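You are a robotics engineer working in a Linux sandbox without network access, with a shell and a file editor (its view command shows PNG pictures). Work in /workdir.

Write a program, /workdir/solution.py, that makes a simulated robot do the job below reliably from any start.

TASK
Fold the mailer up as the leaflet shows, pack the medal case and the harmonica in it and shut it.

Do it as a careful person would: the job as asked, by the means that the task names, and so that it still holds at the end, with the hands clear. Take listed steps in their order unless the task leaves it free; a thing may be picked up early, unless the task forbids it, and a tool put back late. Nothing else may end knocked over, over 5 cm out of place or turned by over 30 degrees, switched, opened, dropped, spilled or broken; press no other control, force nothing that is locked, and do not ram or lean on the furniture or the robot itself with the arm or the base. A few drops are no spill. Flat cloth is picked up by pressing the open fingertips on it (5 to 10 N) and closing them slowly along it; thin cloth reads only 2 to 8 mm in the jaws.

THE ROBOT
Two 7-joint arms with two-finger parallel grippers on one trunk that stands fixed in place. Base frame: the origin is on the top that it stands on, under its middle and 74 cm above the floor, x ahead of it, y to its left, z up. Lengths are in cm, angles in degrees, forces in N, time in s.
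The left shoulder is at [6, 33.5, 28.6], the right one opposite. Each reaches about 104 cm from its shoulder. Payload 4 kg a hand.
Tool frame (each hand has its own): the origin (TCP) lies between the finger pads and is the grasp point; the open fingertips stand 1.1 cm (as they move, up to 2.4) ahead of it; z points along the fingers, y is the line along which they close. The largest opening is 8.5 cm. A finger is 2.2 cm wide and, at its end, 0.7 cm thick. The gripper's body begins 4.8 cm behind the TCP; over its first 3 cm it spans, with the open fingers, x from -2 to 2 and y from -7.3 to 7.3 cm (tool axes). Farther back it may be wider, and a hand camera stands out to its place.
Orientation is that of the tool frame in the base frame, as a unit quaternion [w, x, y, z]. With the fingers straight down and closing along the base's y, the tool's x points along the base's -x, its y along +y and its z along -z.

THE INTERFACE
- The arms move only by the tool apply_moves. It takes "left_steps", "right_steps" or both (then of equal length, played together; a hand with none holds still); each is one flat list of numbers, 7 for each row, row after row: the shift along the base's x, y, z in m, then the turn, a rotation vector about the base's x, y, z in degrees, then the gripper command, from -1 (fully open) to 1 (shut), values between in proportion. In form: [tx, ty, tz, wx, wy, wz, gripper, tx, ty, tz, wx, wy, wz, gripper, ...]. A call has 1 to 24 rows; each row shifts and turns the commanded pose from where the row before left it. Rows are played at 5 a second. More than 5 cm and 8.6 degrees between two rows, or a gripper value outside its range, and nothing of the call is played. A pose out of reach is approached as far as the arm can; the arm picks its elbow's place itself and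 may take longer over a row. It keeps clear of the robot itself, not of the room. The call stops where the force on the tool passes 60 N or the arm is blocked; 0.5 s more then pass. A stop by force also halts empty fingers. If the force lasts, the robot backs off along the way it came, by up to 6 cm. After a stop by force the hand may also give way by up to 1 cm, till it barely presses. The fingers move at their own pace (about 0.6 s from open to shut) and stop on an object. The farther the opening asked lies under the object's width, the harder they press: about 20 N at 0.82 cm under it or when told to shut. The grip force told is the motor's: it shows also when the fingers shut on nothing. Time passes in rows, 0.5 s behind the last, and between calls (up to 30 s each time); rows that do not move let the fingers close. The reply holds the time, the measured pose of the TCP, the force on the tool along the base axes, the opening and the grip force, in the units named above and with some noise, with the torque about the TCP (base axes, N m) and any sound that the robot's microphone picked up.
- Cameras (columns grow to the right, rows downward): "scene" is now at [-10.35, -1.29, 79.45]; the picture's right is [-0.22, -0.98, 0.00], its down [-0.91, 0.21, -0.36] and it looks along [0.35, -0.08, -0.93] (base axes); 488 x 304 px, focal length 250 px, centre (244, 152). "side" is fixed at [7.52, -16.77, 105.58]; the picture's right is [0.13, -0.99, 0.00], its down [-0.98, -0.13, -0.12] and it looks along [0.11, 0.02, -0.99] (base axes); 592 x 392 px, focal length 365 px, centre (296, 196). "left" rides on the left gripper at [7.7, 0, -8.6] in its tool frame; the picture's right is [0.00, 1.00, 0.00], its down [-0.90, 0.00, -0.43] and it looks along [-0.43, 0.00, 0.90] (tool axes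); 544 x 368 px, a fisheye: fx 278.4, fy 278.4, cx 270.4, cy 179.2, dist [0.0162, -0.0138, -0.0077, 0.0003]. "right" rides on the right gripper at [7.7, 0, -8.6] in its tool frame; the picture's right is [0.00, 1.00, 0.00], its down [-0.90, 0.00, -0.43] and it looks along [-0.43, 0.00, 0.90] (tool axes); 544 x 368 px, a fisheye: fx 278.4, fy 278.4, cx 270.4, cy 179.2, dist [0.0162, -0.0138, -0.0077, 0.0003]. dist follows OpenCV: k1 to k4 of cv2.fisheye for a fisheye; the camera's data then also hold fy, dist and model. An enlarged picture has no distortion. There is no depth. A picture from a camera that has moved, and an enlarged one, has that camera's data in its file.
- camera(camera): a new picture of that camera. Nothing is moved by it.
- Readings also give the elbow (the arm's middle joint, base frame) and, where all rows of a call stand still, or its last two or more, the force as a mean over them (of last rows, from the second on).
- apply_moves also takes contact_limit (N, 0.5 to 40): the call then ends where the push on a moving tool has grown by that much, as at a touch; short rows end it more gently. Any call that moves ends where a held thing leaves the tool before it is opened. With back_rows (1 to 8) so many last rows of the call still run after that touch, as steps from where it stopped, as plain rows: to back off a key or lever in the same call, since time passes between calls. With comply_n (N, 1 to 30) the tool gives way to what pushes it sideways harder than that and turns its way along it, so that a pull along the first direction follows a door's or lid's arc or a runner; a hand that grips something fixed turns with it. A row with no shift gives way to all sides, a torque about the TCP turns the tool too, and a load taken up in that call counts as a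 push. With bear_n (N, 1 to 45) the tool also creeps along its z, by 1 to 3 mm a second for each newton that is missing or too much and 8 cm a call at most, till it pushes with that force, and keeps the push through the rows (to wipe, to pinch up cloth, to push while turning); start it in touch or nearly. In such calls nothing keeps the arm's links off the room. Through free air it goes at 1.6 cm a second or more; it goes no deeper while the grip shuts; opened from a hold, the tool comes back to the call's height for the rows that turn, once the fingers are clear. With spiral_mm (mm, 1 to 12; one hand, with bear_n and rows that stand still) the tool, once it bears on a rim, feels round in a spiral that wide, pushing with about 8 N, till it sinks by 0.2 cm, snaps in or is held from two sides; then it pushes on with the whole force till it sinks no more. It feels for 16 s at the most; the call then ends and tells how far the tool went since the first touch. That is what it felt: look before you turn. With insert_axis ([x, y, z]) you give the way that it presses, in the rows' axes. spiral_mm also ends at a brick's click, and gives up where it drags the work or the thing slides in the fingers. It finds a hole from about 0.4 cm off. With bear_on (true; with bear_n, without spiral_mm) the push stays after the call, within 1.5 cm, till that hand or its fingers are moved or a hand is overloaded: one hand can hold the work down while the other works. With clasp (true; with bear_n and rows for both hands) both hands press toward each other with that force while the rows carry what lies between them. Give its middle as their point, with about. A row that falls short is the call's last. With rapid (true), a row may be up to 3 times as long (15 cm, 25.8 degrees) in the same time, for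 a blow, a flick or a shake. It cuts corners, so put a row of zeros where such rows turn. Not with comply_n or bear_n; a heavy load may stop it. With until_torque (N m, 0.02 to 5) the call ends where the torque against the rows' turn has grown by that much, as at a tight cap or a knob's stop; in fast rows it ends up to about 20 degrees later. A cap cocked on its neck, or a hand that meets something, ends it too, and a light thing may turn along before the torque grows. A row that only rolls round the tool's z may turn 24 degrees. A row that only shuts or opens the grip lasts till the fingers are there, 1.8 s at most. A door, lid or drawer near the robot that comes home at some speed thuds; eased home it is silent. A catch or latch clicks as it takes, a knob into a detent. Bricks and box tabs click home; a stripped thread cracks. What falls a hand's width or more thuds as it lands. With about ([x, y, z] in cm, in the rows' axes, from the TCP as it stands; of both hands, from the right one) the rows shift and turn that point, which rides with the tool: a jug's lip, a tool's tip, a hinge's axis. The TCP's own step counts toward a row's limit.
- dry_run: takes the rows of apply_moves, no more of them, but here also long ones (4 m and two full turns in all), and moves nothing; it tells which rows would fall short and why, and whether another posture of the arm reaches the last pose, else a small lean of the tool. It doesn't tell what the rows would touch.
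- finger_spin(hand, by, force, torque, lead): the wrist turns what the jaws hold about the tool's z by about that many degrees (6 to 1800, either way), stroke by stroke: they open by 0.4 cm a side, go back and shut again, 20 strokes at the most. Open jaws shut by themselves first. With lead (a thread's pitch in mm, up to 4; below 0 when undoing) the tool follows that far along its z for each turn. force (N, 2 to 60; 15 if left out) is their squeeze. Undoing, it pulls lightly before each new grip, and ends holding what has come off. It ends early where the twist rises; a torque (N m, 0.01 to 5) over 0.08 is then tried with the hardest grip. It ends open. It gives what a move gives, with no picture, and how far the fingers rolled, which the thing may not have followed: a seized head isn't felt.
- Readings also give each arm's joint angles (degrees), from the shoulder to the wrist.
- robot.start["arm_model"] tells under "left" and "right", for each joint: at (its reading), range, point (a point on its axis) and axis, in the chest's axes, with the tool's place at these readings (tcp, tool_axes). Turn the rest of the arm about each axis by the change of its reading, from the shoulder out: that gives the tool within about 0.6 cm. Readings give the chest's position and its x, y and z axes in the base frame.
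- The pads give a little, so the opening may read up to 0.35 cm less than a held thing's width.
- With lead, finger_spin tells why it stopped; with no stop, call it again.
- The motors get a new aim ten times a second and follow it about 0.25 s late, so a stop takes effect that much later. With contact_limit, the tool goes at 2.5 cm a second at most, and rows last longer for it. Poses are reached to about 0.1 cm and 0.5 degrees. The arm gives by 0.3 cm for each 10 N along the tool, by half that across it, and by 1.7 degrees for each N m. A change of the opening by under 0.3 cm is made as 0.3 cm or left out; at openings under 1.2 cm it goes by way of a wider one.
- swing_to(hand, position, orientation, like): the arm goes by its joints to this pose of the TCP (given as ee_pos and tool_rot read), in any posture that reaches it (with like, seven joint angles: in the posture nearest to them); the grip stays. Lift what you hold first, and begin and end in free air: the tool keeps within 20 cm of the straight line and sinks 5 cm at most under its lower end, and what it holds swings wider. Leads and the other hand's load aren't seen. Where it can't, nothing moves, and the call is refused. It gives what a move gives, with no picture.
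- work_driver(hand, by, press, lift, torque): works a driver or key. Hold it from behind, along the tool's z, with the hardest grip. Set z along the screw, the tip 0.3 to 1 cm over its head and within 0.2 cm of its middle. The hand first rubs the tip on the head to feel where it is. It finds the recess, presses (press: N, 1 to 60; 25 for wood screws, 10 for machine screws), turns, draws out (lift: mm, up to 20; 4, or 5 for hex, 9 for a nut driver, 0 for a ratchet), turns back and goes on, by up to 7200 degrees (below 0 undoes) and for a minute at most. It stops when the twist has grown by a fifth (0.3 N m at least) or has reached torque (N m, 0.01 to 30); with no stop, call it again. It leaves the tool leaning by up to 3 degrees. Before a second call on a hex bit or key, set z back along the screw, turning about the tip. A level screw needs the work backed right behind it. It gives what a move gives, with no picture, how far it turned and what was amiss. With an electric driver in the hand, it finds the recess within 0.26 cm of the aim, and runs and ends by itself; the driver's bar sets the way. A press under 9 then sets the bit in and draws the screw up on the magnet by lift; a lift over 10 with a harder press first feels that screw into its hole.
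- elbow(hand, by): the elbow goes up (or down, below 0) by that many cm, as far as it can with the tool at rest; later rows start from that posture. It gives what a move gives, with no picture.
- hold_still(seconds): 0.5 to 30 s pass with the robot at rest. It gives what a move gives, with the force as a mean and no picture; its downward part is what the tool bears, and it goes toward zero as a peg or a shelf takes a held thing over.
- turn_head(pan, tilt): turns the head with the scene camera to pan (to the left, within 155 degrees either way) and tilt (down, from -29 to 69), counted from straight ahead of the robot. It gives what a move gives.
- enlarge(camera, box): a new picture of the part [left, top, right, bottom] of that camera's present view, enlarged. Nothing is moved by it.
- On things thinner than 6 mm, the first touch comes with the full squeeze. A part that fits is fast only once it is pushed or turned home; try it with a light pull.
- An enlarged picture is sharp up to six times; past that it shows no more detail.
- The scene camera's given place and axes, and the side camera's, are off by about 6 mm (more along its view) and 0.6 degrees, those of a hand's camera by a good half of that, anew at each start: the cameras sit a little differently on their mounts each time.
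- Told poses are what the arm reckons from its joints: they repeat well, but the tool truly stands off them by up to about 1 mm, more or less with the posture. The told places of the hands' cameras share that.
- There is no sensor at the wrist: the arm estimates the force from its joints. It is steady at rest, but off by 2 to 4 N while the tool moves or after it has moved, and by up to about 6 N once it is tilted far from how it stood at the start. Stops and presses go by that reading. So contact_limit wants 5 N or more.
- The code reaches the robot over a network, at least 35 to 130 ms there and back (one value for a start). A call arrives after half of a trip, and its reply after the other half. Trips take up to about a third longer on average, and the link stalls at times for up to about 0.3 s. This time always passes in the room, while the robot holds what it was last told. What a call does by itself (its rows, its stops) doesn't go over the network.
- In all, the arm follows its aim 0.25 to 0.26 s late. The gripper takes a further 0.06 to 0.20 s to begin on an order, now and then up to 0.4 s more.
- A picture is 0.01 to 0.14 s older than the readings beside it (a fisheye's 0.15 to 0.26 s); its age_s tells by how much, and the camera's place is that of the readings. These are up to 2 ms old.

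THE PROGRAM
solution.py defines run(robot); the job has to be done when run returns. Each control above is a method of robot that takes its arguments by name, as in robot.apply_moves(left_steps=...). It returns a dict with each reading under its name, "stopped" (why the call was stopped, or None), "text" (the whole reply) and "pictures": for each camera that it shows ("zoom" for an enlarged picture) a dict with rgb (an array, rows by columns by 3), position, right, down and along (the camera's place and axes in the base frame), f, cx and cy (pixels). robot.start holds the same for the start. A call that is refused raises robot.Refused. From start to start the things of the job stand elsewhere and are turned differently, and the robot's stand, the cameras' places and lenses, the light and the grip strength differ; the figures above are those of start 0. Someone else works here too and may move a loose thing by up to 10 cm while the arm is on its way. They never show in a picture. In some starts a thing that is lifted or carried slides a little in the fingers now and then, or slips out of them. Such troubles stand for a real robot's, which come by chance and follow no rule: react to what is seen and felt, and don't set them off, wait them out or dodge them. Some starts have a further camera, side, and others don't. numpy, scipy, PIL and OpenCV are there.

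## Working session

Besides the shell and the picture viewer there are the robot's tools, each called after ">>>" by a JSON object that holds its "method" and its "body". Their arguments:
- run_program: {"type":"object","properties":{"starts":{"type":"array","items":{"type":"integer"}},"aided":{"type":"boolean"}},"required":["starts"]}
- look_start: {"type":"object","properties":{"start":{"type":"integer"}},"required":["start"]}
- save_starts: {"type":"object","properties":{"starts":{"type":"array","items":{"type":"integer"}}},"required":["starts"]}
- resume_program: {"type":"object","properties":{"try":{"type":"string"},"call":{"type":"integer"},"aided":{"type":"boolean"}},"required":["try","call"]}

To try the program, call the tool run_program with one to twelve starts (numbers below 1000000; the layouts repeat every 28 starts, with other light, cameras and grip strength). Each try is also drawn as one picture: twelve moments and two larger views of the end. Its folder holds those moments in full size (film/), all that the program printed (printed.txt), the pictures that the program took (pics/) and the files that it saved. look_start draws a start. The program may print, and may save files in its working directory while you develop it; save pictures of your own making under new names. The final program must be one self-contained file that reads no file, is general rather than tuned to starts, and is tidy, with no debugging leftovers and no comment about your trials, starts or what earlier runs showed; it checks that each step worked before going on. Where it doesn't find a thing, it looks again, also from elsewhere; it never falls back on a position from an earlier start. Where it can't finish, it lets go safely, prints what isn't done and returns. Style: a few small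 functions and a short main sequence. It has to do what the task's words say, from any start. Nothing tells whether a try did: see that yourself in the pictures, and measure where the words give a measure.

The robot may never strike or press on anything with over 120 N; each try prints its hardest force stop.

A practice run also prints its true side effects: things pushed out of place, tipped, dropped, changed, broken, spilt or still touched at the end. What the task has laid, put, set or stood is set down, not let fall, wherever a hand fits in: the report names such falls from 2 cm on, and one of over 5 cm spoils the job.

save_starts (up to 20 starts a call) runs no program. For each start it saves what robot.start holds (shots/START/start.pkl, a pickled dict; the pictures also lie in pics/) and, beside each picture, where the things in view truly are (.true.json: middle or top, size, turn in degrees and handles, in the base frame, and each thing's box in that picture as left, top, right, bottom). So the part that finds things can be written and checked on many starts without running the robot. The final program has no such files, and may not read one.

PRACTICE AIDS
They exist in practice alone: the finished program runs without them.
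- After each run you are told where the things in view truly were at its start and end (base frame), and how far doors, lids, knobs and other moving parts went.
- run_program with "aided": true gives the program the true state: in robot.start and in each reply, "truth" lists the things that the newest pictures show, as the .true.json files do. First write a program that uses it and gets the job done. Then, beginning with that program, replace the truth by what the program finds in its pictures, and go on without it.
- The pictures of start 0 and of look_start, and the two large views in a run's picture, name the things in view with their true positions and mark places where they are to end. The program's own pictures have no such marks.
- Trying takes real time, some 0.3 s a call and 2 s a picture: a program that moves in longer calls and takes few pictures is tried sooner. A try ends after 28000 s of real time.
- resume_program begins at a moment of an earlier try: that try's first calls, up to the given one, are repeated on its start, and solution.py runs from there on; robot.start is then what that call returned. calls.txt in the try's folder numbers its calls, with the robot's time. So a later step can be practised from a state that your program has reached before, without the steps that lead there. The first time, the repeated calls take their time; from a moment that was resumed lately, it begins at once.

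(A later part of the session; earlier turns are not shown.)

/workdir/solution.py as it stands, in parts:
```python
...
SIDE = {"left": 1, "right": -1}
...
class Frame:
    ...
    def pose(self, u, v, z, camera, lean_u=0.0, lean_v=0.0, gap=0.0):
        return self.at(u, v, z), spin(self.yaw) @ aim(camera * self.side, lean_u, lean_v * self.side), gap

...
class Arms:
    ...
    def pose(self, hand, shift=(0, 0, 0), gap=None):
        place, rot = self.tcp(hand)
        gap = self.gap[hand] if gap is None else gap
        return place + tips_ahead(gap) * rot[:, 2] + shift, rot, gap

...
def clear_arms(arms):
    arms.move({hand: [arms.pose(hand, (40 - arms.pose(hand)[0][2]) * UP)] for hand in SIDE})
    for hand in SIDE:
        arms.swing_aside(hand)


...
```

```bash
cd /workdir; sed -n 1000,1460p solution.py
```

```text
    """The outer pad's tip on the front wall, which stands at deg, so far from its crease."""
    out, up = polar(r, deg)
    return by_finger(f.pose(-HALF_U - out, 5.5, up - lag, -90, lean, gap=gap), f.at(20, 0))


def lift_front_wall(arms, f):
    """Drag the flat front wall's edge up with one pad, catch it with the pad's face, and end pinching it upright."""
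    arms.reach("right", at_front_wall(f, 0, WALL + 0.8), 10)
    arms.go("right", *[at_front_wall(f, a, WALL - 1.1) for a in rising(39)], step=0.6, go_on=True)
    arms.go("right", *[at_front_wall(f, a, WALL + 0.8, lag) for a, lag in ((39, 0), (28, 0), (17, 1.4))], step=1, go_on=True)
    push = [at_front_wall(f, a, WALL - np.interp(a, (20, 60), (0.4, 0)), np.interp(a, (50, 88), (1.3, 3.37)), np.interp(a, (30, 70), (-6, 0)),
                          np.interp(a, (50, 88), (4, 2))) for a in (17, 20, *range(23, 89, 5))]
    arms.go("right", *push, handle_pose(f, 0.3), *[handle_pose(f)] * 3, step=0.6, go_on=True)


def carry(arms, hand, grip, *stations):
    frames = [f for a, b in zip(stations, stations[1:]) for f in blend(a, b)]
    return arms.insist(hand, *map(grip, frames), step=1.5, turn=5, go_on=False)


def let_go_of_front_wall(arms, f):
    way = [at_front_wall(f, a, r, lean=0, gap=gap) for a, r, gap in ((86, 2.9, 1.5), (60, 3.3, 5), (24, 7, 5))]
    arms.insist("right", *way, step=1.5, go_on=False)
    arms.rest("right")


def crease_front_wall(arms, box):
    """Fold the front wall far past upright, so that it stays up when it springs back."""
    f = box.beyond(0, -4)
    way = [at_front_wall(f, a, r, lean=0) for a, r in ((18, 7.2), (28, 4.6), (60, 4.2), (86, 5.1), (105, 5.2), (125, 5.2), (141, 5), (150, 5))]
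    arms.reach("left", way[0], 10)
    arms.go("left", *way[1:], step=0.7, go_on=True)
    arms.wait(11)
    arms.go("left", *way[:2:-1], *[at_front_wall(f, 55, 5, lag, 0) for lag in (0, -6)], step=1.2, go_on=True)
    arms.rest("left")


def crease_back_wall(arms, box, start):
    """Take the lid over by its edge, and press the back wall far past upright from behind."""
    up = [behind_lid(box, a, LONG - 0.4, 1.8) for a in np.arange(start, 121, 4)]
    over = [behind_lid(box, *p) for p in ((122, 16), (122, 7.5), (135, 6.6), (146.5, 6))]
    arms.reach("left", behind_lid(box, start, LONG + 1.3, 1.8), 12 if start == 0 else 26)
    arms.go("left", *up, *over, step=1.6, go_on=True)
    arms.wait(11)
    arms.go("left", *over[::-1], *[behind_lid(box, a, LONG - 0.4, 1.8) for a in range(120, 69, -10)], behind_lid(box, 70, 29), step=2, go_on=True)
    arms.rest("left", 27)


def by_the_front(box, pose, slant):
    """Two poses on the way down to this one that keep the hand off the upright lid."""
    return [(np.append(pose[0][:2], z) + box.at(-by, 0) - box.at(0, 0), *pose[1:]) for by, z in ((4.5, 9), (slant, 7.8))]


def enter(arms, hand, box, pose, slant=1.3):
    front, above = by_the_front(box, pose, slant)
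    arms.reach(hand, front, OVER_LID)
    arms.go(hand, above, pose, step=2.5, go_on=True)


def leave(arms, hand, box, slant=1.3):
    arms.insist(hand, *by_the_front(box, arms.pose(hand), slant)[::-1], step=2.5, go_on=False)
    arms.rest(hand, OVER_LID)


def hold_floor(arms, hand, box):
    enter(arms, hand, box, box.of(hand).pose(-2.3, 9.3, CARD + 0.5, 180, 7.5, gap=OPEN))
    arms.press(hand, 38)


EAR_WAY = [(-3.3, 16), (-3.3, 13.1), (-1.25, 13.1), (1, 12.9), (2.5, 11.5), (3.4, 9.6), (4, 7.7), (3.3, 6.0), (2.3, 5.4)]


def ear_pose(hand, box, end, inward, v, z=2.9):
    """A shut finger by the front (end -1) or back (end 1) ear; at the back the hand leans out, under the lid's wing."""
    f = box.of(hand)
    if end > 0:
        return unfolded(hand, f.pose(5.8 - inward, v, z, 180, 0, 58), box.yaw, int(np.interp(inward, (-2, 2), (-16, 0))))
    return unfolded(hand, f.pose(inward - 5.8, v + 0.6, z, 180), box.yaw, -3)


def fold_ear(arms, hand, box, end):
    """Fold the ear far in; then stroke its top edge inward, which sets its wall upright again."""
    way = [ear_pose(hand, box, end, *p) for p in EAR_WAY]
    arms.reach(hand, way[0], 13)
    arms.go(hand, *way[1:], step=1, go_on=True)
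    arms.wait(8)
    arms.go(hand, *way[:4:-1], *[ear_pose(hand, box, end, *p) for p in ((3.4, 12), (3.4, 12, 8.5), (2.1, 8, 8.5))], step=1.5, go_on=True)
    low = 5.85 + 0.1 * end
    arms.go(hand, *[ear_pose(hand, box, end, d, 8, z) for d, z in [(2.1, low + 0.55)] * 2 + [(3.9, low)] * 2], step=0.5, go_on=True)
    arms.go(hand, ear_pose(hand, box, end, 3.9, 8, 8.5), ear_pose(hand, box, end, 2.2, 16, 8.5), go_on=True)
    arms.rest(hand)


def edge_pose(crease, length, deg, lag=0.0):
    """The outer pad at the edge of a flap that stands at deg; the crease's frame points out along the flat flap."""
    out, up = polar(length, deg)
    return by_finger(crease.pose(out, 0, up - lag, 90, 6, gap=4), crease.at(-20, 0))


def prise_inner_wall(arms, hand, box):
    """Drag the flat flap's edge up with the pad, let it spring back, and bend it farther with the pad's face."""
    crease = box.of(hand).beyond(0.6, 16.03, 90)
    arms.reach(hand, edge_pose(crease, WALL + 0.8, 0), 10)
    arms.go(hand, *[edge_pose(crease, WALL - 1.1, a) for a in rising(51)], step=0.6, go_on=True)
    arms.go(hand, *[edge_pose(crease, WALL + 0.8, *p) for p in ((51, 0), (28, 0), (8, 0.8))], step=1, go_on=True)
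    arms.go(hand, *[edge_pose(crease, WALL - 0.5, a, np.interp(a, (40, 65), (0.65, 1.6))) for a in (8, 8, 10, *range(15, 71, 5))], step=0.6, go_on=True)
    arms.go(hand, *[edge_pose(crease, WALL + 0.8, a, 1.6) for a in (70, 50, 25)], step=1.5, go_on=True)
    arms.rest(hand)


def straddle(hand, box, inner, inner_z, outer, outer_z):
    """The two pads' tips at these distances from the box's middle and these heights."""
    lean, gap = azimuth((outer - inner, inner_z - outer_z)), np.hypot(outer - inner, inner_z - outer_z)
    return unfolded(hand, box.of(hand).pose(-0.3, (inner + outer) / 2, (inner_z + outer_z) / 2, 180, 0, lean, gap), box.yaw, -9)


SCOOP_WAY = [(23.5, 0.7, 10), (22.4, 0.7, 10), (21.4, 1.6, 14), (20.3, 3.1, 18), (19.1, 5.3, 18), (17.2, 6.9, 12)]
RAISE_WAY = [(14.9, 8.4, 15.5, 8.4), (12.5, 9.3, 14, 9.3), (10, 9.4, 13, 9.4), (7.3, 8.7, 11.5, 8.7), (5.8, 8.2, 8.45, 7.6)]
CRUSH_WAY = [(5.7, 7.8, 8.45, 7.1), (5.7, 7.1, 8.3, 6.6), (6, 6.2, 8.6, 5.9), (5.8, 5.9, 8.4, 5.6), (5.5, 6, 8.1, 5.6), (5.2, 6.4, 7.8, 5.9)]
STRADDLE_WAY = [(5.2, 6.6, 7.7, 6.15), (6, 6.3, 8.4, 7.1), (6.4, 6.2, 13, 7.3), (6.4, 6.2, 13, 5.2)]
CATCH_WAY = [(8, 10, 10, 10), (10.3, 9, 16.5, 8), (10.3, 7.2, 16.5, 3.4), (7.4, 7.2, 11.6, 4.9)]
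WIPE_WAY = [(6.4, 6.2, 9.6, 5.6), (7.9, 6.45, 9.6, 5.95), (7.9, 5.1, 9.6, 5.1), (7.4, 3.5, 9.6, 3.5)]
PINCH_WAY = [(6.9, 0.9, 9.7, 0.9), (8.1, 0.9, 9.6, 0.9), (8.62, 0.9, 9.38, 0.9), *[(9, 0.9, 9, 0.9)] * 4, (9, 0.5, 9, 0.5), *[(7.3, 0.8, 10.7, 0.8)] * 3]


def keep_lid_back(arms, hand, box):
    """Lean the holding hand on the lid, whose wing would else catch the side as that comes up."""
    tip, rot, gap = arms.pose(hand)
    arms.go(hand, (tip, turned_by(*6 * spin(box.yaw)[:, 1]) @ rot, gap), turn=1.2, bear_n=32, bear_on=True)


def work_wall(arms, hand, box, way):
    for p in way:
        arms.insist(hand, straddle(hand, box, *p), step=0.5)


def raise_side(arms, hand, box):
    """Scoop the side up, and crush its top creases over the ears."""
    scoop = [unfolded(hand, box.of(hand).pose(-0.3, v, z, 180, 0, lean), box.yaw, -9) for v, z, lean in SCOOP_WAY]
    arms.reach(hand, scoop[0], 5)
    arms.go(hand, *scoop[1:], *[straddle(hand, box, *p) for p in RAISE_WAY], step=1, go_on=True)
    work_wall(arms, hand, box, CRUSH_WAY)


def roll_inner_wall(arms, hand, box, approach):
    """Straddle the side and wipe its inner wall down; False if a finger comes down on its top."""
    work_wall(arms, hand, box, approach + WIPE_WAY[:2])
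    return arms.insist(hand, *[straddle(hand, box, *p) for p in WIPE_WAY[2:]], step=0.5, contact_limit=38)


def seat_tabs(arms, hand, box):
    """Pinch the double wall, which brings its tabs over their slots, and press on its top."""
    work_wall(arms, hand, box, PINCH_WAY + [(7.3, 8, 10.7, 8)])
    arms.go(hand, *[straddle(hand, box, 8.9, z, 8.9, z) for z in (8, 8, 8, 8, 6.9, 6.1, 6.1, 6.1, 8.5)], step=0.4, go_on=True)


def side_grip(box, gap=0.0, z=0.9):
    return box.of("right").pose(-2.5, 9.0, z, 180, 4, gap=gap)


def take_wall(arms, hand, box):
    enter(arms, hand, box, side_grip(box, 3.4))
    arms.go(hand, *[side_grip(box)] * 4, go_on=True)


def let_go_of_wall(arms, hand, box):
    arms.lift(hand, 0.6)
    arms.insist(hand, *[side_grip(box, 3, 1.2)] * 3, go_on=False)
    leave(arms, hand, box)


def on_lid(deg, along, ahead=0.0):
    """u and z of a point so far up the lid, which stands at deg, and so far in front of it."""
    cos, sin = polar(1, deg)
    return HALF_U + along * cos - ahead * sin, WALL + 0.15 + along * sin + ahead * cos


def wing_pose(f, lid, v, front, rear=-2.0):
    """The hand level from the side, its camera below and its pads so far in front of the lid."""
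    u, z = on_lid(lid, 7.6, (front + rear) / 2)
    (du, dz), (cos, sin) = polar(1, lid), polar(1, 6)
    inward, along = f.at(0, -1) - f.at(0, 0), f.at(du, 0, dz) - f.at(0, 0)
    camera, fingers = sin * inward - cos * along, cos * inward + sin * along
    return f.at(u, v, z), np.column_stack([camera, np.cross(fingers, camera), fingers]), front - rear


WING_WAY = [(17, -2), (12, -2), (11.8, 0.8), (10.7, 2.9), (8.9, 3.7), (7, 3.6), (6.1, 2.8), (4.9, 1.2, -1.2)]


def half_level(f):
    return f.pose(3, 30, 20, 90, 0, 45)


def hem_pose(f, lid, v=6.3):
    return wing_pose(f, lid, v, 0.15, 0.15)


def hem_wing(arms, hand, box, lid):
    """Fold the wing right over and pinch it flat to the lid, so that it springs back only to a little past square."""
    f = box.of(hand)
    arms.swing_aside(hand)
    arms.glide(hand, half_level(f))
    arms.call("elbow", hand=hand, by=40)
    arms.glide(hand, raised(wing_pose(f, lid, 24, -2), 4))
    arms.go(hand, *[wing_pose(f, lid, *p) for p in WING_WAY], step=1)
    arms.insist(hand, *[hem_pose(f, lid, 4.9)] * 4)
    arms.wait(8)


def pinch_anew(arms, hand, box, lid, v):
    """Shut on the hem so far from the lid's middle, and again if the springy wing has stopped the fingers early."""
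    for _ in range(3):
        arms.insist(hand, *[wing_pose(box.of(hand), lid, v, 0.9, -0.6)] * 3, step=0.8)
        arms.insist(hand, *[hem_pose(box.of(hand), lid, v)] * 4)
        if arms.now[hand + "_gripper_force"] > 14:
            return


def let_go_of_wing(arms, hand, box, lid, v=4.9):
    f = box.of(hand)
    arms.insist(hand, *[wing_pose(f, lid, v, 1.1, -2.2)] * 3)
    arms.insist(hand, wing_pose(f, lid, 14, 1.1, -2.2), step=1)
    arms.glide(hand, raised(wing_pose(f, lid, 24, 1.1, -2.2), 5), half_level(f), aside(hand))


def tuck_pose(box, lid, deg, r=3.6):
    """An upright finger's edge on the tuck, which is folded by deg."""
    u, z = on_lid(lid, LID + polar(r, deg)[0], polar(r, deg)[1])
    return box.pose(u - 1.25, 3, z, 0)


def steer(arms, box, *way):
    """The left hand sets the lid's angle by its hem and the right one the tuck's; whether the lid has followed."""
    hems = [hem_pose(box.of("left"), lid) for lid, *_ in way]
    arms.move({"left": hems, "right": [tuck_pose(box, *p) for p in way]}, step=0.5, go_on=True)
    return abs(arms.pose("left")[0][2] - hems[-1][0][2]) < 0.65


def shut_lid(arms, eye, box, lid):
    """Lower the lid by its hem, fold the tuck and guide it in behind the front wall, and keep the lid down with a finger."""
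    arms.insist("left", *[hem_pose(box.of("left"), a) for a in np.linspace(lid, 145, 12)], step=1)
    eye.expect({"lid": 55})
    arms.reach("right", raised(tuck_pose(box, 145, 0, 3), 3), 22)
    arms.go("right", *[tuck_pose(box, 145, a) for a in (0, 20, 40, 55, 70, 85, 95, 105, 119)], step=1, go_on=True)
    for _ in tries("the tuck does not go in"):
        if steer(arms, box, (149, 120, 3), (153, 118, 3), (157, 109, 3)):
            break
        steer(arms, box, (138, 85), (138, 100), (138, 124), (145, 123))
    u, z = on_lid(157, 9, -0.15)
    arms.go("right", *[box.pose(*p, 0) for p in ((-8, 3, 9), (-8, 1, 13), (u - 1.1, 0, 13), (u - 1.1, 0, z + 0.9))], step=2, go_on=True)
    let_go_of_wing(arms, "left", box, 157, 6.3)


def press_lid(arms, box):
    arms.go("right", box.pose(-3.8, 0, 6.2, 0), step=0.4)
    arms.wait(6)
    arms.go("right", box.pose(-3.8, 0, 12, 0), step=1)
    arms.rest("right")


def clear_arms(arms):
    arms.move({hand: [arms.pose(hand, (40 - arms.pose(hand)[0][2]) * UP)] for hand in SIDE})
    for hand in SIDE:
        arms.swing_aside(hand)


def drag_to(arms, eye, x, y):
    for _ in tries("the blank cannot be brought before the robot", 10):
        box, lid_up = eye.box(), "back" in eye.mailer
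        shift, hand = vec(x - box.x, y - box.y), "right" if box.y > 0 and not lid_up else "left"
        if abs(shift[0]) < 1 and abs(shift[1]) < 2:
            return
        shift *= min(1.25, (10 if lid_up else 18) / np.linalg.norm(shift))
        way = blend(box, Frame(box.x + shift[0], box.y + shift[1], box.yaw), 5)
        drag(arms, hand, drag_poses(hand, way, lid_up))
        eye.expect({"x": way[3].x, "y": way[3].y})
        arms.rest(hand)


def hold_down(arms, eye, hand, take, release):
    """Have the hand hold the mailer, and take it anew if it had been moved in the meantime."""
    for _ in tries("the mailer cannot be held down"):
        before = eye.box()
        take(arms, hand, before)
        box = eye.box()
        if box.near(before, 1.5, 6):
            return box
        release(arms, hand, before)


def stand_lid_up(arms, eye):
    """Where the lid lies on the table, it is lifted by stages, each of which gives room to draw the blank off the post."""
    drag_to(arms, eye, min(arms.room - 32.5, 1), -6)
    box = hold_down(arms, eye, "left", hold_lid, let_go)
    for _ in tries("the tuck cannot be lifted"):
        prise_tuck(arms, box)
        if eye.angle("tuck", 0, 50) > 7:
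            break
    let_go(arms, "left", box)
    for _ in tries("the lid cannot be lifted", 4):
        box = hold_down(arms, eye, "left", hold_flap, let_go)
        lift_lid(arms, box, eye.mailer.get("back", 0))
        eye.expect({"back": 50, "lid": 1, "tuck": 19})
        let_go(arms, "left", box)
        back = eye.angle("back", 0, 80)
        if back > 46:
            return drag_to(arms, eye, min(arms.room - 8, 25), 3)
        drag_to(arms, eye, min(arms.room - 33 + back / 3, 11), -7)


def bring_by_front_wall(arms, eye, work):
    """Lift the front wall, and by it as a handle turn the blank to the work place, its lid away from the robot."""
    for _ in tries("the blank cannot be taken by its front wall"):
        f = own_side(hold_down(arms, eye, "left", hold_middle, let_go))
        lift_front_wall(arms, f)
        let_go(arms, "left", f, 5 * (abs(f.yaw) < 90))
        eye.mailer.update(front=88)
        if eye.angle("front", 0, 100) > 70:
            stations = [own_side(eye.box())] + [Frame(max(work.x + 0.5, 20), 5.65, 90, f.side)] * (abs(f.yaw) > 90)
            f = Frame(work.x, work.y, work.yaw, f.side)
            carry(arms, "right", handle_pose, *stations, f)
        let_go_of_front_wall(arms, f)
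        eye.mailer.update(front=45)
        if eye.box(f, {"front": (0, 80)}).near(work, 2, 6) and eye.mailer["front"] > 25:
            return


def raise_walls(arms, eye):
    box = hold_down(arms, eye, "right", hold_flap, let_go)
    for _ in tries("the front wall does not stay up"):
        crease_front_wall(arms, box)
        eye.mailer.update(front=85)
        if eye.angle("front", 30) > 80:
            break
    for _ in tries("the back wall does not stay up"):
        if 0 < eye.mailer.get("back", 0) < 40:
            raise Trouble("the lid has sunk back too far to be taken again")
        crease_back_wall(arms, eye.box(), eye.mailer.get("back", 0))
        eye.mailer.update({"back": 88, "lid": 5, **{f"{side} {end} ear": -8 for side in SIDE for end in ("front", "back")}})
        if eye.angle("back", 0) > 80:
            break
    let_go(arms, "right", box)


def build_side(arms, eye, hand):
    for end, name in (1, "back"), (-1, "front"):
        for _ in tries(f"the {hand} {name} ear is not folded in"):
            fold_ear(arms, hand, eye.box(), end)
            if eye.angle(f"{hand} {name} ear") > 80:
                break
    for _ in tries(f"the {hand} side cannot be lifted"):
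        prise_inner_wall(arms, hand, eye.box())
        if eye.angle(f"{hand} inner", 0, 60) > 11:
            break
    box, arms.heard = eye.box(), ""
    if hand == "left":
        box = box.beyond(0, (arms.pose("right")[0] - side_grip(box)[0]) @ spin(box.yaw)[:, 1])
    raise_side(arms, hand, box)
    for attempt in tries(f"the {hand} side's tabs do not click home", 4):
        if roll_inner_wall(arms, hand, box, CATCH_WAY if attempt else STRADDLE_WAY):
            seat_tabs(arms, hand, box)
        if arms.heard.count("click") > 1:
            break
    eye.mailer.update({f"{hand} {name}": 90 for name in ("outer", "top", "inner")})
    arms.rest(hand)


def build_sides(arms, eye, x):
    hold_down(arms, eye, "left", hold_floor, leave)
    build_side(arms, eye, "right")
    leave(arms, "left", eye.box())
    keep_lid_back(arms, "right", hold_wall(arms, eye, Frame(x, -3, -15)))
    build_side(arms, eye, "left")
    arms.lift("right", 0.6)
    carry(arms, "right", side_grip, eye.box(), Frame(x, 0, 0))
    let_go_of_wall(arms, "right", Frame(x, 0, 0))
    eye.box(Frame(x, 0, 0))


def hold_wall(arms, eye, target):
    """The right hand takes the box by its finished wall, slides it to the target and holds it down there."""
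    box = hold_down(arms, eye, "right", take_wall, let_go_of_wall)
    carry(arms, "right", side_grip, box, target)
    arms.press("right", 30)
    return eye.box(target)


def fold_wing(arms, hand, box, lid):
    for _ in tries(f"the {hand} wing is not folded"):
        hem_wing(arms, hand, box, lid)
        if 0.35 < arms.opening(hand) < 1.2:
            return
        let_go_of_wing(arms, hand, box, lid)


def close_box(arms, eye, middle):
    box = hold_wall(arms, eye, middle)
    lid = eye.mailer["back"] + eye.mailer["lid"]
    fold_wing(arms, "left", box, lid)
    eye.mailer["left wing"] = 170
    pinch_anew(arms, "left", box, lid, 4.9)
    let_go_of_wall(arms, "right", box)
    fold_wing(arms, "right", box, lid)
    pinch_anew(arms, "left", box, lid, 6.3)
    let_go_of_wing(arms, "right", box, lid)
    eye.mailer.update({"right wing": 100})
    shut_lid(arms, eye, box, lid)
    eye.mailer.update({"left wing": 92, "right wing": 92, "lid": 90, "tuck": 90})
    for _ in tries("the lid does not stay shut"):
        press_lid(arms, box)
        if eye.lid_is_down(box):
            return
        arms.reach("right", box.pose(-3.8, 0, 15, 0), 22)


def do_job(arms, eye):
    clear_arms(arms)
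    turned = abs(eye.survey().yaw) > 90
    if arms.room < 24:
        raise Trouble("the table ends too near the robot to bear the flat blank")
    for item in SIZE:
        packing_grip(arms, eye, item, turned)
    if turned:
        drag_to(arms, eye, min(20, arms.room - 8), 0)
    else:
        eye.calibrate()
        stand_lid_up(arms, eye)
    eye.calibrate()
    x = min(21.5, arms.room - 7)
    bring_by_front_wall(arms, eye, Frame(x, 3, 15))
    raise_walls(arms, eye)
    build_sides(arms, eye, x)
    for item in SIZE:
        put_in(arms, eye, item)
    close_box(arms, eye, Frame(x, 0, 0))


def let_go_safely(arms):
    for hand in SIDE:
        if arms.laden(hand):
            arms.go(hand, raised(arms.pose(hand), -arms.pose(hand)[0][2]), step=0.5, contact_limit=8)
        tip, rot, gap = arms.pose(hand, gap=min(arms.opening(hand) + 2, OPEN))
        arms.insist(hand, *[(tip, rot, gap)] * 3, go_on=False)
        arms.go(hand, (tip - 12 * rot[:, 2], rot, gap), step=0.5, contact_limit=15)


def run(robot):
    arms = Arms(robot)
    try:
        do_job(arms, Eye(arms))
    except Exception as trouble:
        print(f"The mailer is not packed and shut: {trouble}.")
        let_go_safely(arms)
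```

```bash
cd /workdir; cp solution.py dev/final_v2.py; cat dev/mk; cat dev/r.py | head -60; python3 - <<'E'
s=open('/workdir/dev/final_v2.py').read()
s=s.replace('''    clear_arms(arms)
    turned =''','''    clear_arms(arms)
    print([arms.pose(h)[0].round(1) for h in SIDE], [arms.now[h+"_joint angles"] for h in SIDE])
    return
    turned =''')
open('/workdir/solution.py','w').write(s)
E
```

```text
#!/bin/sh
cd /workdir/dev; f=""; for a in "$@"; do f="$f $a.py"; done; cat core.py h.py $f > /workdir/solution.py

NAMES={'front':'front wall','back':'back wall','lid':'lid','tuck':'tuck flap'}
for _s in SIDE:
    for _a,_b in(('front ear','front ear'),('back ear','back ear'),('outer wall','outer'),('wall top','top'),('inner wall','inner'),('lid wing','wing')): NAMES[_s+' '+_b]=_s+' '+_a
import time
class DevEye(Eye):
    def picture(s,camera,bounds=None):
        p=super().picture(camera,bounds); a=s.arms
        pickle.dump(dict(n=a.n,tag=[f.name for f in traceback.extract_stack()[-5:-1]],T=dict(a.T),seen=list(a.seen),pics={camera:p},mailer=dict(s.mailer),now={k:v for k,v in a.now.items() if k not in('pictures','truth')}),REC); REC.flush()
        return p
    def box(s,guess=None,creases=None):
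        a=s.arms; n=a.n; b=super().box(guess,creases); who=[f.name for f in traceback.extract_stack()[:-1] if f.name not in('angle','box','g')][-1]
        if 'mailer' in a.T:
            t=a.box(); names=[k for k in('front','back','lid') if k in s.mailer and k not in(creases or{}) and abs(s.mailer[k]-a.T.get('mailer '+NAMES[k],{}).get('now',0))>3.5]+list(creases or{})
            errs={k:(s.mailer[k],a.T.get('mailer '+NAMES[k],{}).get('now',np.nan)) for k in names}
            bad=np.hypot(b.x-t.x,b.y-t.y)>.27 or abs(wrap(b.yaw-t.yaw))>1.2
            if VERBOSE or who=='drag_to' or creases or bad and s.errors['scene'].any() or a.n-n>1:
                log(f"#{a.n} t{a.now['t']:.0f} EYE{'!' if bad and s.errors['scene'].any() else ''} {who} x{a.n-n} ({b.x:.1f},{b.y:.1f},{b.yaw:.1f}) err({b.x-t.x:.2f},{b.y-t.y:.2f},{wrap(b.yaw-t.yaw):.1f})",*[f'{k}={v:.0f}/{w:.0f}' for k,(v,w) in errs.items()])
        else: log(f"#{a.n} t{a.now['t']:.0f} EYE {who} x{a.n-n} ({b.x:.1f},{b.y:.1f},{b.yaw:.1f})",*[f'{k}={s.mailer[k]:.0f}' for k in creases or()])
        return b
    def told(s,what,name):
        a=s.arms; p=s.places.get(name); t=a.T.get(name)
        log(f"#{a.n} t{a.now['t']:.0f} {what} {name[:4]} ({p.x:.1f},{p.y:.1f},{p.yaw:.0f})",*[f"err({p.x-t['centre'][0]:.2f},{p.y-t['centre'][1]:.2f},{wrap(2*(p.yaw-t['yaw']))/2:.1f}) z{t['centre'][2]} tilt{t['tilt']}"] if t else [])
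    def find(s,name,pictures=None):
        r=super().find(name,pictures); s.told('FIND',name); return r
    def sees(s,name,camera,*a):
        r=super().sees(name,camera,*a); s.told(f'SEES {camera} {r}',name); return r
    def survey(s):
        r=super().survey(); log('room',s.arms.room,'stands',len(s.stands)); return r
    def calibrate(s):
        r=super().calibrate(); t=s.arms.box() if 'mailer' in s.arms.T else r
        log(f'CAL err({r.x-t.x:.2f},{r.y-t.y:.2f},{wrap(r.yaw-t.yaw):.1f})',{k:np.round(v,2).tolist() for k,v in s.errors.items()}); return r
STATE=open('state.pkl','wb'); RESUME=None; VERBOSE=False; SNAP=False; STOP=None
def traced(f):
    def g(*a,**k):
        arms=a[0] if isinstance(a[0],Arms) else None
        r=f(*a,**k)
        if arms: arms.state(f.__name__)
        if STOP==f.__name__: raise Trouble('STOP')
        return r
    return g
def _state(s,tag):
    if 'mailer' in s.T: Dev.snap(s,tag)
    else: log(f"#{s.n} t{s.now['t']:.0f}",tag)
class Run(Dev):
    quiet=True; strict=False
    state=_state; eye=None
    def call(s,name,**k):
        e=s.eye
        if e:
            if not getattr(s,'static',0) and hasattr(e,'bare'): s.static=1; pickle.dump(('static',dict(wide=e.wide,map=e.map.__dict__,bare=e.bare)),STATE)
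            pickle.dump((s.n,dict(mailer=dict(e.mailer),errors={k:v.copy() for k,v in e.errors.items()},places={k:(p.x,p.y,p.yaw) for k,p in e.places.items()},stands=e.stands,room=s.room,gap=dict(s.gap),sent=dict(s.sent),T=dict(s.T))),STATE); STATE.flush()
        return super().call(name,**k)
    def can_reach(s,hand,pose):
        ok=super().can_reach(hand,pose)
        if not ok: log('  ! dry',hand,pose[0],s.heard[s.heard.rfind('would fall'):][:110])
        return ok
    def snap(s,tag='',cam='scene'):
        if SNAP: Dev.snap(s,tag,cam)
    def best_route(s,hand,pose,height):
```

>>> {"method": "run_program", "body": {"starts": [1013,5,33]}}

```text
start 1013: the program ran to its end; ended at 20 s after 5 calls; force stops 0; side effects: none; picture: runs/132_start1013/film.png
truly, at the start (base frame, cm): mailer middle [20.1, 17.4, 0.2], turned 117.0 degrees; medal case middle [21.8, -9.5, 1.0], turned 7.0 degrees; mailer inside top [19.8, 17.2, 0.3], turned 117.0 degrees; harmonica middle [20.6, 52.8, 1.0], turned -167.0 degrees; mailer left front ear middle [33.0, 11.0, 0.2], turned to -0.0 degrees (shut 90.0, open 0.0); mailer left inner wall middle [28.8, 0.0, 0.2], turned to 0.0 degrees (shut 90.0, open 0.0); mailer left wall top middle [27.3, 3.1, 0.2], turned to 0.0 degrees (shut 90.0, open 0.0); mailer left outer wall middle [25.7, 6.2, 0.2], turned to -0.0 degrees (shut 90.0, open 0.0); mailer front wall middle [28.0, 21.3, 0.2], turned to 0.0 degrees (shut 90.0, open 0.0); mailer left back ear middle [17.5, 3.2, 0.2], turned to 0.0 degrees (shut 90.0, open 0.0); mailer right front ear middle [22.7, 31.5, 0.2], turned to -0.0 degrees (shut 90.0, open 0.0); mailer back wall middle [12.2, 13.4, 0.2], turned to -0.0 degrees (shut 90.0, open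 0.0); mailer right outer wall middle [14.5, 28.6, 0.2], turned to -0.0 degrees (shut 90.0, open 0.0); mailer left lid wing middle [9.2, 0.1, 0.2], turned to 0.0 degrees (shut 90.0, open 0.0)
truly, at the end (base frame, cm): mailer middle [20.1, 17.4, 0.2], turned 117.0 degrees; medal case middle [21.8, -9.5, 1.0], turned 7.0 degrees; mailer inside top [19.8, 17.2, 0.3], turned 117.0 degrees; harmonica middle [20.6, 52.8, 1.0], turned -167.0 degrees; fan vane middle [-1.5, -58.7, 3.0], turned -90.0 degrees; fan vane middle [-8.5, -58.7, 3.0], turned -90.0 degrees; pyramid base middle [-6.0, -80.0, 1.1], turned 90.0 degrees; fan vane middle [-1.5, -46.3, 3.0], turned 90.0 degrees
truly, parts that move: mailer left front ear turns from 90 (shut) to 0 (open) degrees: -0 at the start, -0 to -0 on the way, -0 at the end; mailer left inner wall turns from 90 (shut) to 0 (open) degrees: 0 at the start, 0 to 0 on the way, 0 at the end; mailer left wall top turns from 90 (shut) to 0 (open) degrees: 0 at the start, 0 to 0 on the way, 0 at the end; mailer left outer wall turns from 90 (shut) to 0 (open) degrees: -0 at the start, -0 to -0 on the way, -0 at the end; mailer front wall turns from 90 (shut) to 0 (open) degrees: 0 at the start, 0 to 0 on the way, 0 at the end; mailer left back ear turns from 90 (shut) to 0 (open) degrees: 0 at the start, 0 to 0 on the way, 0 at the end; mailer right front ear turns from 90 (shut) to 0 (open) degrees: -0 at the start, -0 to -0 on the way, -0 at the end; mailer back wall turns from 90 (shut) to 0 (open) degrees: -0 at the start, -0 to -0 on the way, -0 at the end
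[array([14. , 68. , 36.9]), array([ 14. , -68. ,  36.9])] [[-84.9, 6.4, -8.8, 86.3, 1.1, 87.3, 96.1], [-77.8, 6.2, -0.4, 86.4, 0.0, 87.5, 97.4]]

start 5: the program ran to its end; ended at 21 s after 3 calls; force stops 0; side effects: none; picture: runs/132_start5/film.png
truly, at the start (base frame, cm): mailer middle [20.1, 17.4, 0.2], turned 117.0 degrees; medal case middle [21.8, -9.5, 1.0], turned 7.0 degrees; mailer inside top [19.8, 17.2, 0.3], turned 117.0 degrees; harmonica middle [20.6, 52.8, 1.0], turned -167.0 degrees; mailer left front ear middle [33.0, 11.0, 0.2], turned to -0.0 degrees (shut 90.0, open 0.0); mailer left wall top middle [27.3, 3.1, 0.2], turned to 0.0 degrees (shut 90.0, open 0.0); mailer left inner wall middle [28.8, 0.0, 0.2], turned to 0.0 degrees (shut 90.0, open 0.0); mailer left outer wall middle [25.7, 6.2, 0.2], turned to -0.0 degrees (shut 90.0, open 0.0); mailer front wall middle [28.0, 21.3, 0.2], turned to 0.0 degrees (shut 90.0, open 0.0); mailer left back ear middle [17.5, 3.2, 0.2], turned to 0.0 degrees (shut 90.0, open 0.0); mailer back wall middle [12.2, 13.4, 0.2], turned to -0.0 degrees (shut 90.0, open 0.0); mailer left lid wing middle [9.2, 0.1, 0.2], turned to 0.0 degrees (shut 90.0, open 0.0); mailer right front ear middle [22.7, 31.5, 0.2], turned to -0.0 degrees (shut 90.0, open 0.0)
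truly, at the end (base frame, cm): mailer middle [20.1, 17.4, 0.2], turned 117.0 degrees; medal case middle [21.8, -9.5, 1.0], turned 7.0 degrees; mailer inside top [19.8, 17.2, 0.3], turned 117.0 degrees; harmonica middle [20.6, 52.8, 1.0], turned -167.0 degrees; fan vane middle [-1.5, -58.7, 3.0], turned -90.0 degrees; fan vane middle [-8.5, -58.7, 3.0], turned -90.0 degrees; pyramid base middle [-6.0, -80.0, 1.1], turned 90.0 degrees; fan vane middle [-1.5, -46.3, 3.0], turned 90.0 degrees
truly, parts that move: mailer left front ear turns from 90 (shut) to 0 (open) degrees: -0 at the start, -0 to -0 on the way, -0 at the end; mailer left wall top turns from 90 (shut) to 0 (open) degrees: 0 at the start, 0 to 0 on the way, 0 at the end; mailer left inner wall turns from 90 (shut) to 0 (open) degrees: 0 at the start, 0 to 0 on the way, 0 at the end; mailer left outer wall turns from 90 (shut) to 0 (open) degrees: -0 at the start, -0 to -0 on the way, -0 at the end; mailer front wall turns from 90 (shut) to 0 (open) degrees: 0 at the start, 0 to 0 on the way, 0 at the end; mailer left back ear turns from 90 (shut) to 0 (open) degrees: 0 at the start, 0 to 0 on the way, 0 at the end; mailer back wall turns from 90 (shut) to 0 (open) degrees: -0 at the start, -0 to -0 on the way, -0 at the end; mailer left lid wing turns from 90 (shut) to 0 (open) degrees: 0 at the start, 0 to 0 on the way, 0 at the end
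[array([14. , 68. , 36.9]), array([ 14. , -68. ,  36.9])] [[-80.4, 6.1, -3.3, 86.5, 0.2, 87.1, 96.9], [-80.8, 6.3, -3.8, 86.4, 0.3, 87.4, 97.3]]

start 33: the program ran to its end; ended at 21 s after 3 calls; force stops 0; side effects: none; picture: runs/132_start33/film.png
truly, at the start (base frame, cm): mailer middle [20.1, 17.4, 0.2], turned 117.0 degrees; medal case middle [21.8, -9.5, 1.0], turned 7.0 degrees; mailer inside top [19.8, 17.2, 0.3], turned 117.0 degrees; harmonica middle [20.6, 52.8, 1.0], turned -167.0 degrees; mailer left front ear middle [33.0, 11.0, 0.2], turned to -0.0 degrees (shut 90.0, open 0.0); mailer left wall top middle [27.3, 3.1, 0.2], turned to 0.0 degrees (shut 90.0, open 0.0); mailer left inner wall middle [28.8, 0.0, 0.2], turned to 0.0 degrees (shut 90.0, open 0.0); mailer left outer wall middle [25.7, 6.2, 0.2], turned to -0.0 degrees (shut 90.0, open 0.0); mailer front wall middle [28.0, 21.3, 0.2], turned to 0.0 degrees (shut 90.0, open 0.0); mailer left back ear middle [17.5, 3.2, 0.2], turned to 0.0 degrees (shut 90.0, open 0.0); mailer back wall middle [12.2, 13.4, 0.2], turned to -0.0 degrees (shut 90.0, open 0.0); mailer left lid wing middle [9.2, 0.1, 0.2], turned to 0.0 degrees (shut 90.0, open 0.0); mailer right front ear middle [22.7, 31.5, 0.2], turned to -0.0 degrees (shut 90.0, open 0.0); mailer right outer wall middle [14.5, 28.6, 0.2], turned to -0.0 degrees (shut 90.0, open 0.0); mailer lid middle [4.5, 9.6, 0.2], turned to -0.0 degrees (shut 90.0, open 0.0); mailer right back ear middle [7.2, 23.8, 0.2], turned to 0.0 degrees (shut 90.0, open 0.0)
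truly, at the end (base frame, cm): mailer middle [20.1, 17.4, 0.2], turned 117.0 degrees; medal case middle [21.8, -9.5, 1.0], turned 7.0 degrees; mailer inside top [19.8, 17.2, 0.3], turned 117.0 degrees; harmonica middle [20.6, 52.8, 1.0], turned -167.0 degrees; fan vane middle [-1.5, -58.7, 3.0], turned -90.0 degrees; fan vane middle [-8.5, -58.7, 3.0], turned -90.0 degrees; pyramid base middle [-6.0, -80.0, 1.1], turned 90.0 degrees; fan vane middle [-1.5, -46.3, 3.0], turned 90.0 degrees
truly, parts that move: mailer left front ear turns from 90 (shut) to 0 (open) degrees: -0 at the start, -0 to -0 on the way, -0 at the end; mailer left wall top turns from 90 (shut) to 0 (open) degrees: 0 at the start, 0 to 0 on the way, 0 at the end; mailer left inner wall turns from 90 (shut) to 0 (open) degrees: 0 at the start, 0 to 0 on the way, 0 at the end; mailer left outer wall turns from 90 (shut) to 0 (open) degrees: -0 at the start, -0 to -0 on the way, -0 at the end; mailer front wall turns from 90 (shut) to 0 (open) degrees: 0 at the start, 0 to 0 on the way, 0 at the end; mailer left back ear turns from 90 (shut) to 0 (open) degrees: 0 at the start, 0 to 0 on the way, 0 at the end; mailer back wall turns from 90 (shut) to 0 (open) degrees: -0 at the start, -0 to -0 on the way, -0 at the end; mailer left lid wing turns from 90 (shut) to 0 (open) degrees: 0 at the start, 0 to 0 on the way, 0 at the end
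[array([14. , 67.9, 36.9]), array([ 14. , -68. ,  36.9])] [[-77.3, 6.0, 0.2, 86.7, -0.2, 87.2, 97.4], [-80.6, 6.2, -3.6, 86.4, 0.2, 87.4, 96.8]]
```

```bash
cd /workdir; cp dev/final_v2.py solution.py; d=$(ls -dt runs/* | head -3); for r in $d; do echo $r; cat $r/printed.txt; cut -c1-150 $r/calls.txt | head -20; done
```

```text
runs/132_start33
[array([14. , 67.9, 36.9]), array([ 14. , -68. ,  36.9])] [[-77.3, 6.0, 0.2, 86.7, -0.2, 87.2, 97.4], [-80.6, 6.2, -3.6, 86.4, 0.2, 87.4, 96.8]]
1 1.8 s apply_moves
2 14.6 s swing_to
3 21.2 s swing_to
runs/132_start5
[array([14. , 68. , 36.9]), array([ 14. , -68. ,  36.9])] [[-80.4, 6.1, -3.3, 86.5, 0.2, 87.1, 96.9], [-80.8, 6.3, -3.8, 86.4, 0.3, 87.4, 97.3]]
1 1.7 s apply_moves
2 14.3 s swing_to
3 21.0 s swing_to
runs/132_start1013
[array([14. , 68. , 36.9]), array([ 14. , -68. ,  36.9])] [[-84.9, 6.4, -8.8, 86.3, 1.1, 87.3, 96.1], [-77.8, 6.2, -0.4, 86.4, 0.0, 87.5, 97.4]]
1 1.6 s apply_moves
2 11.5 s swing_to
3 14.1 s apply_moves
4 19.6 s swing_to
```

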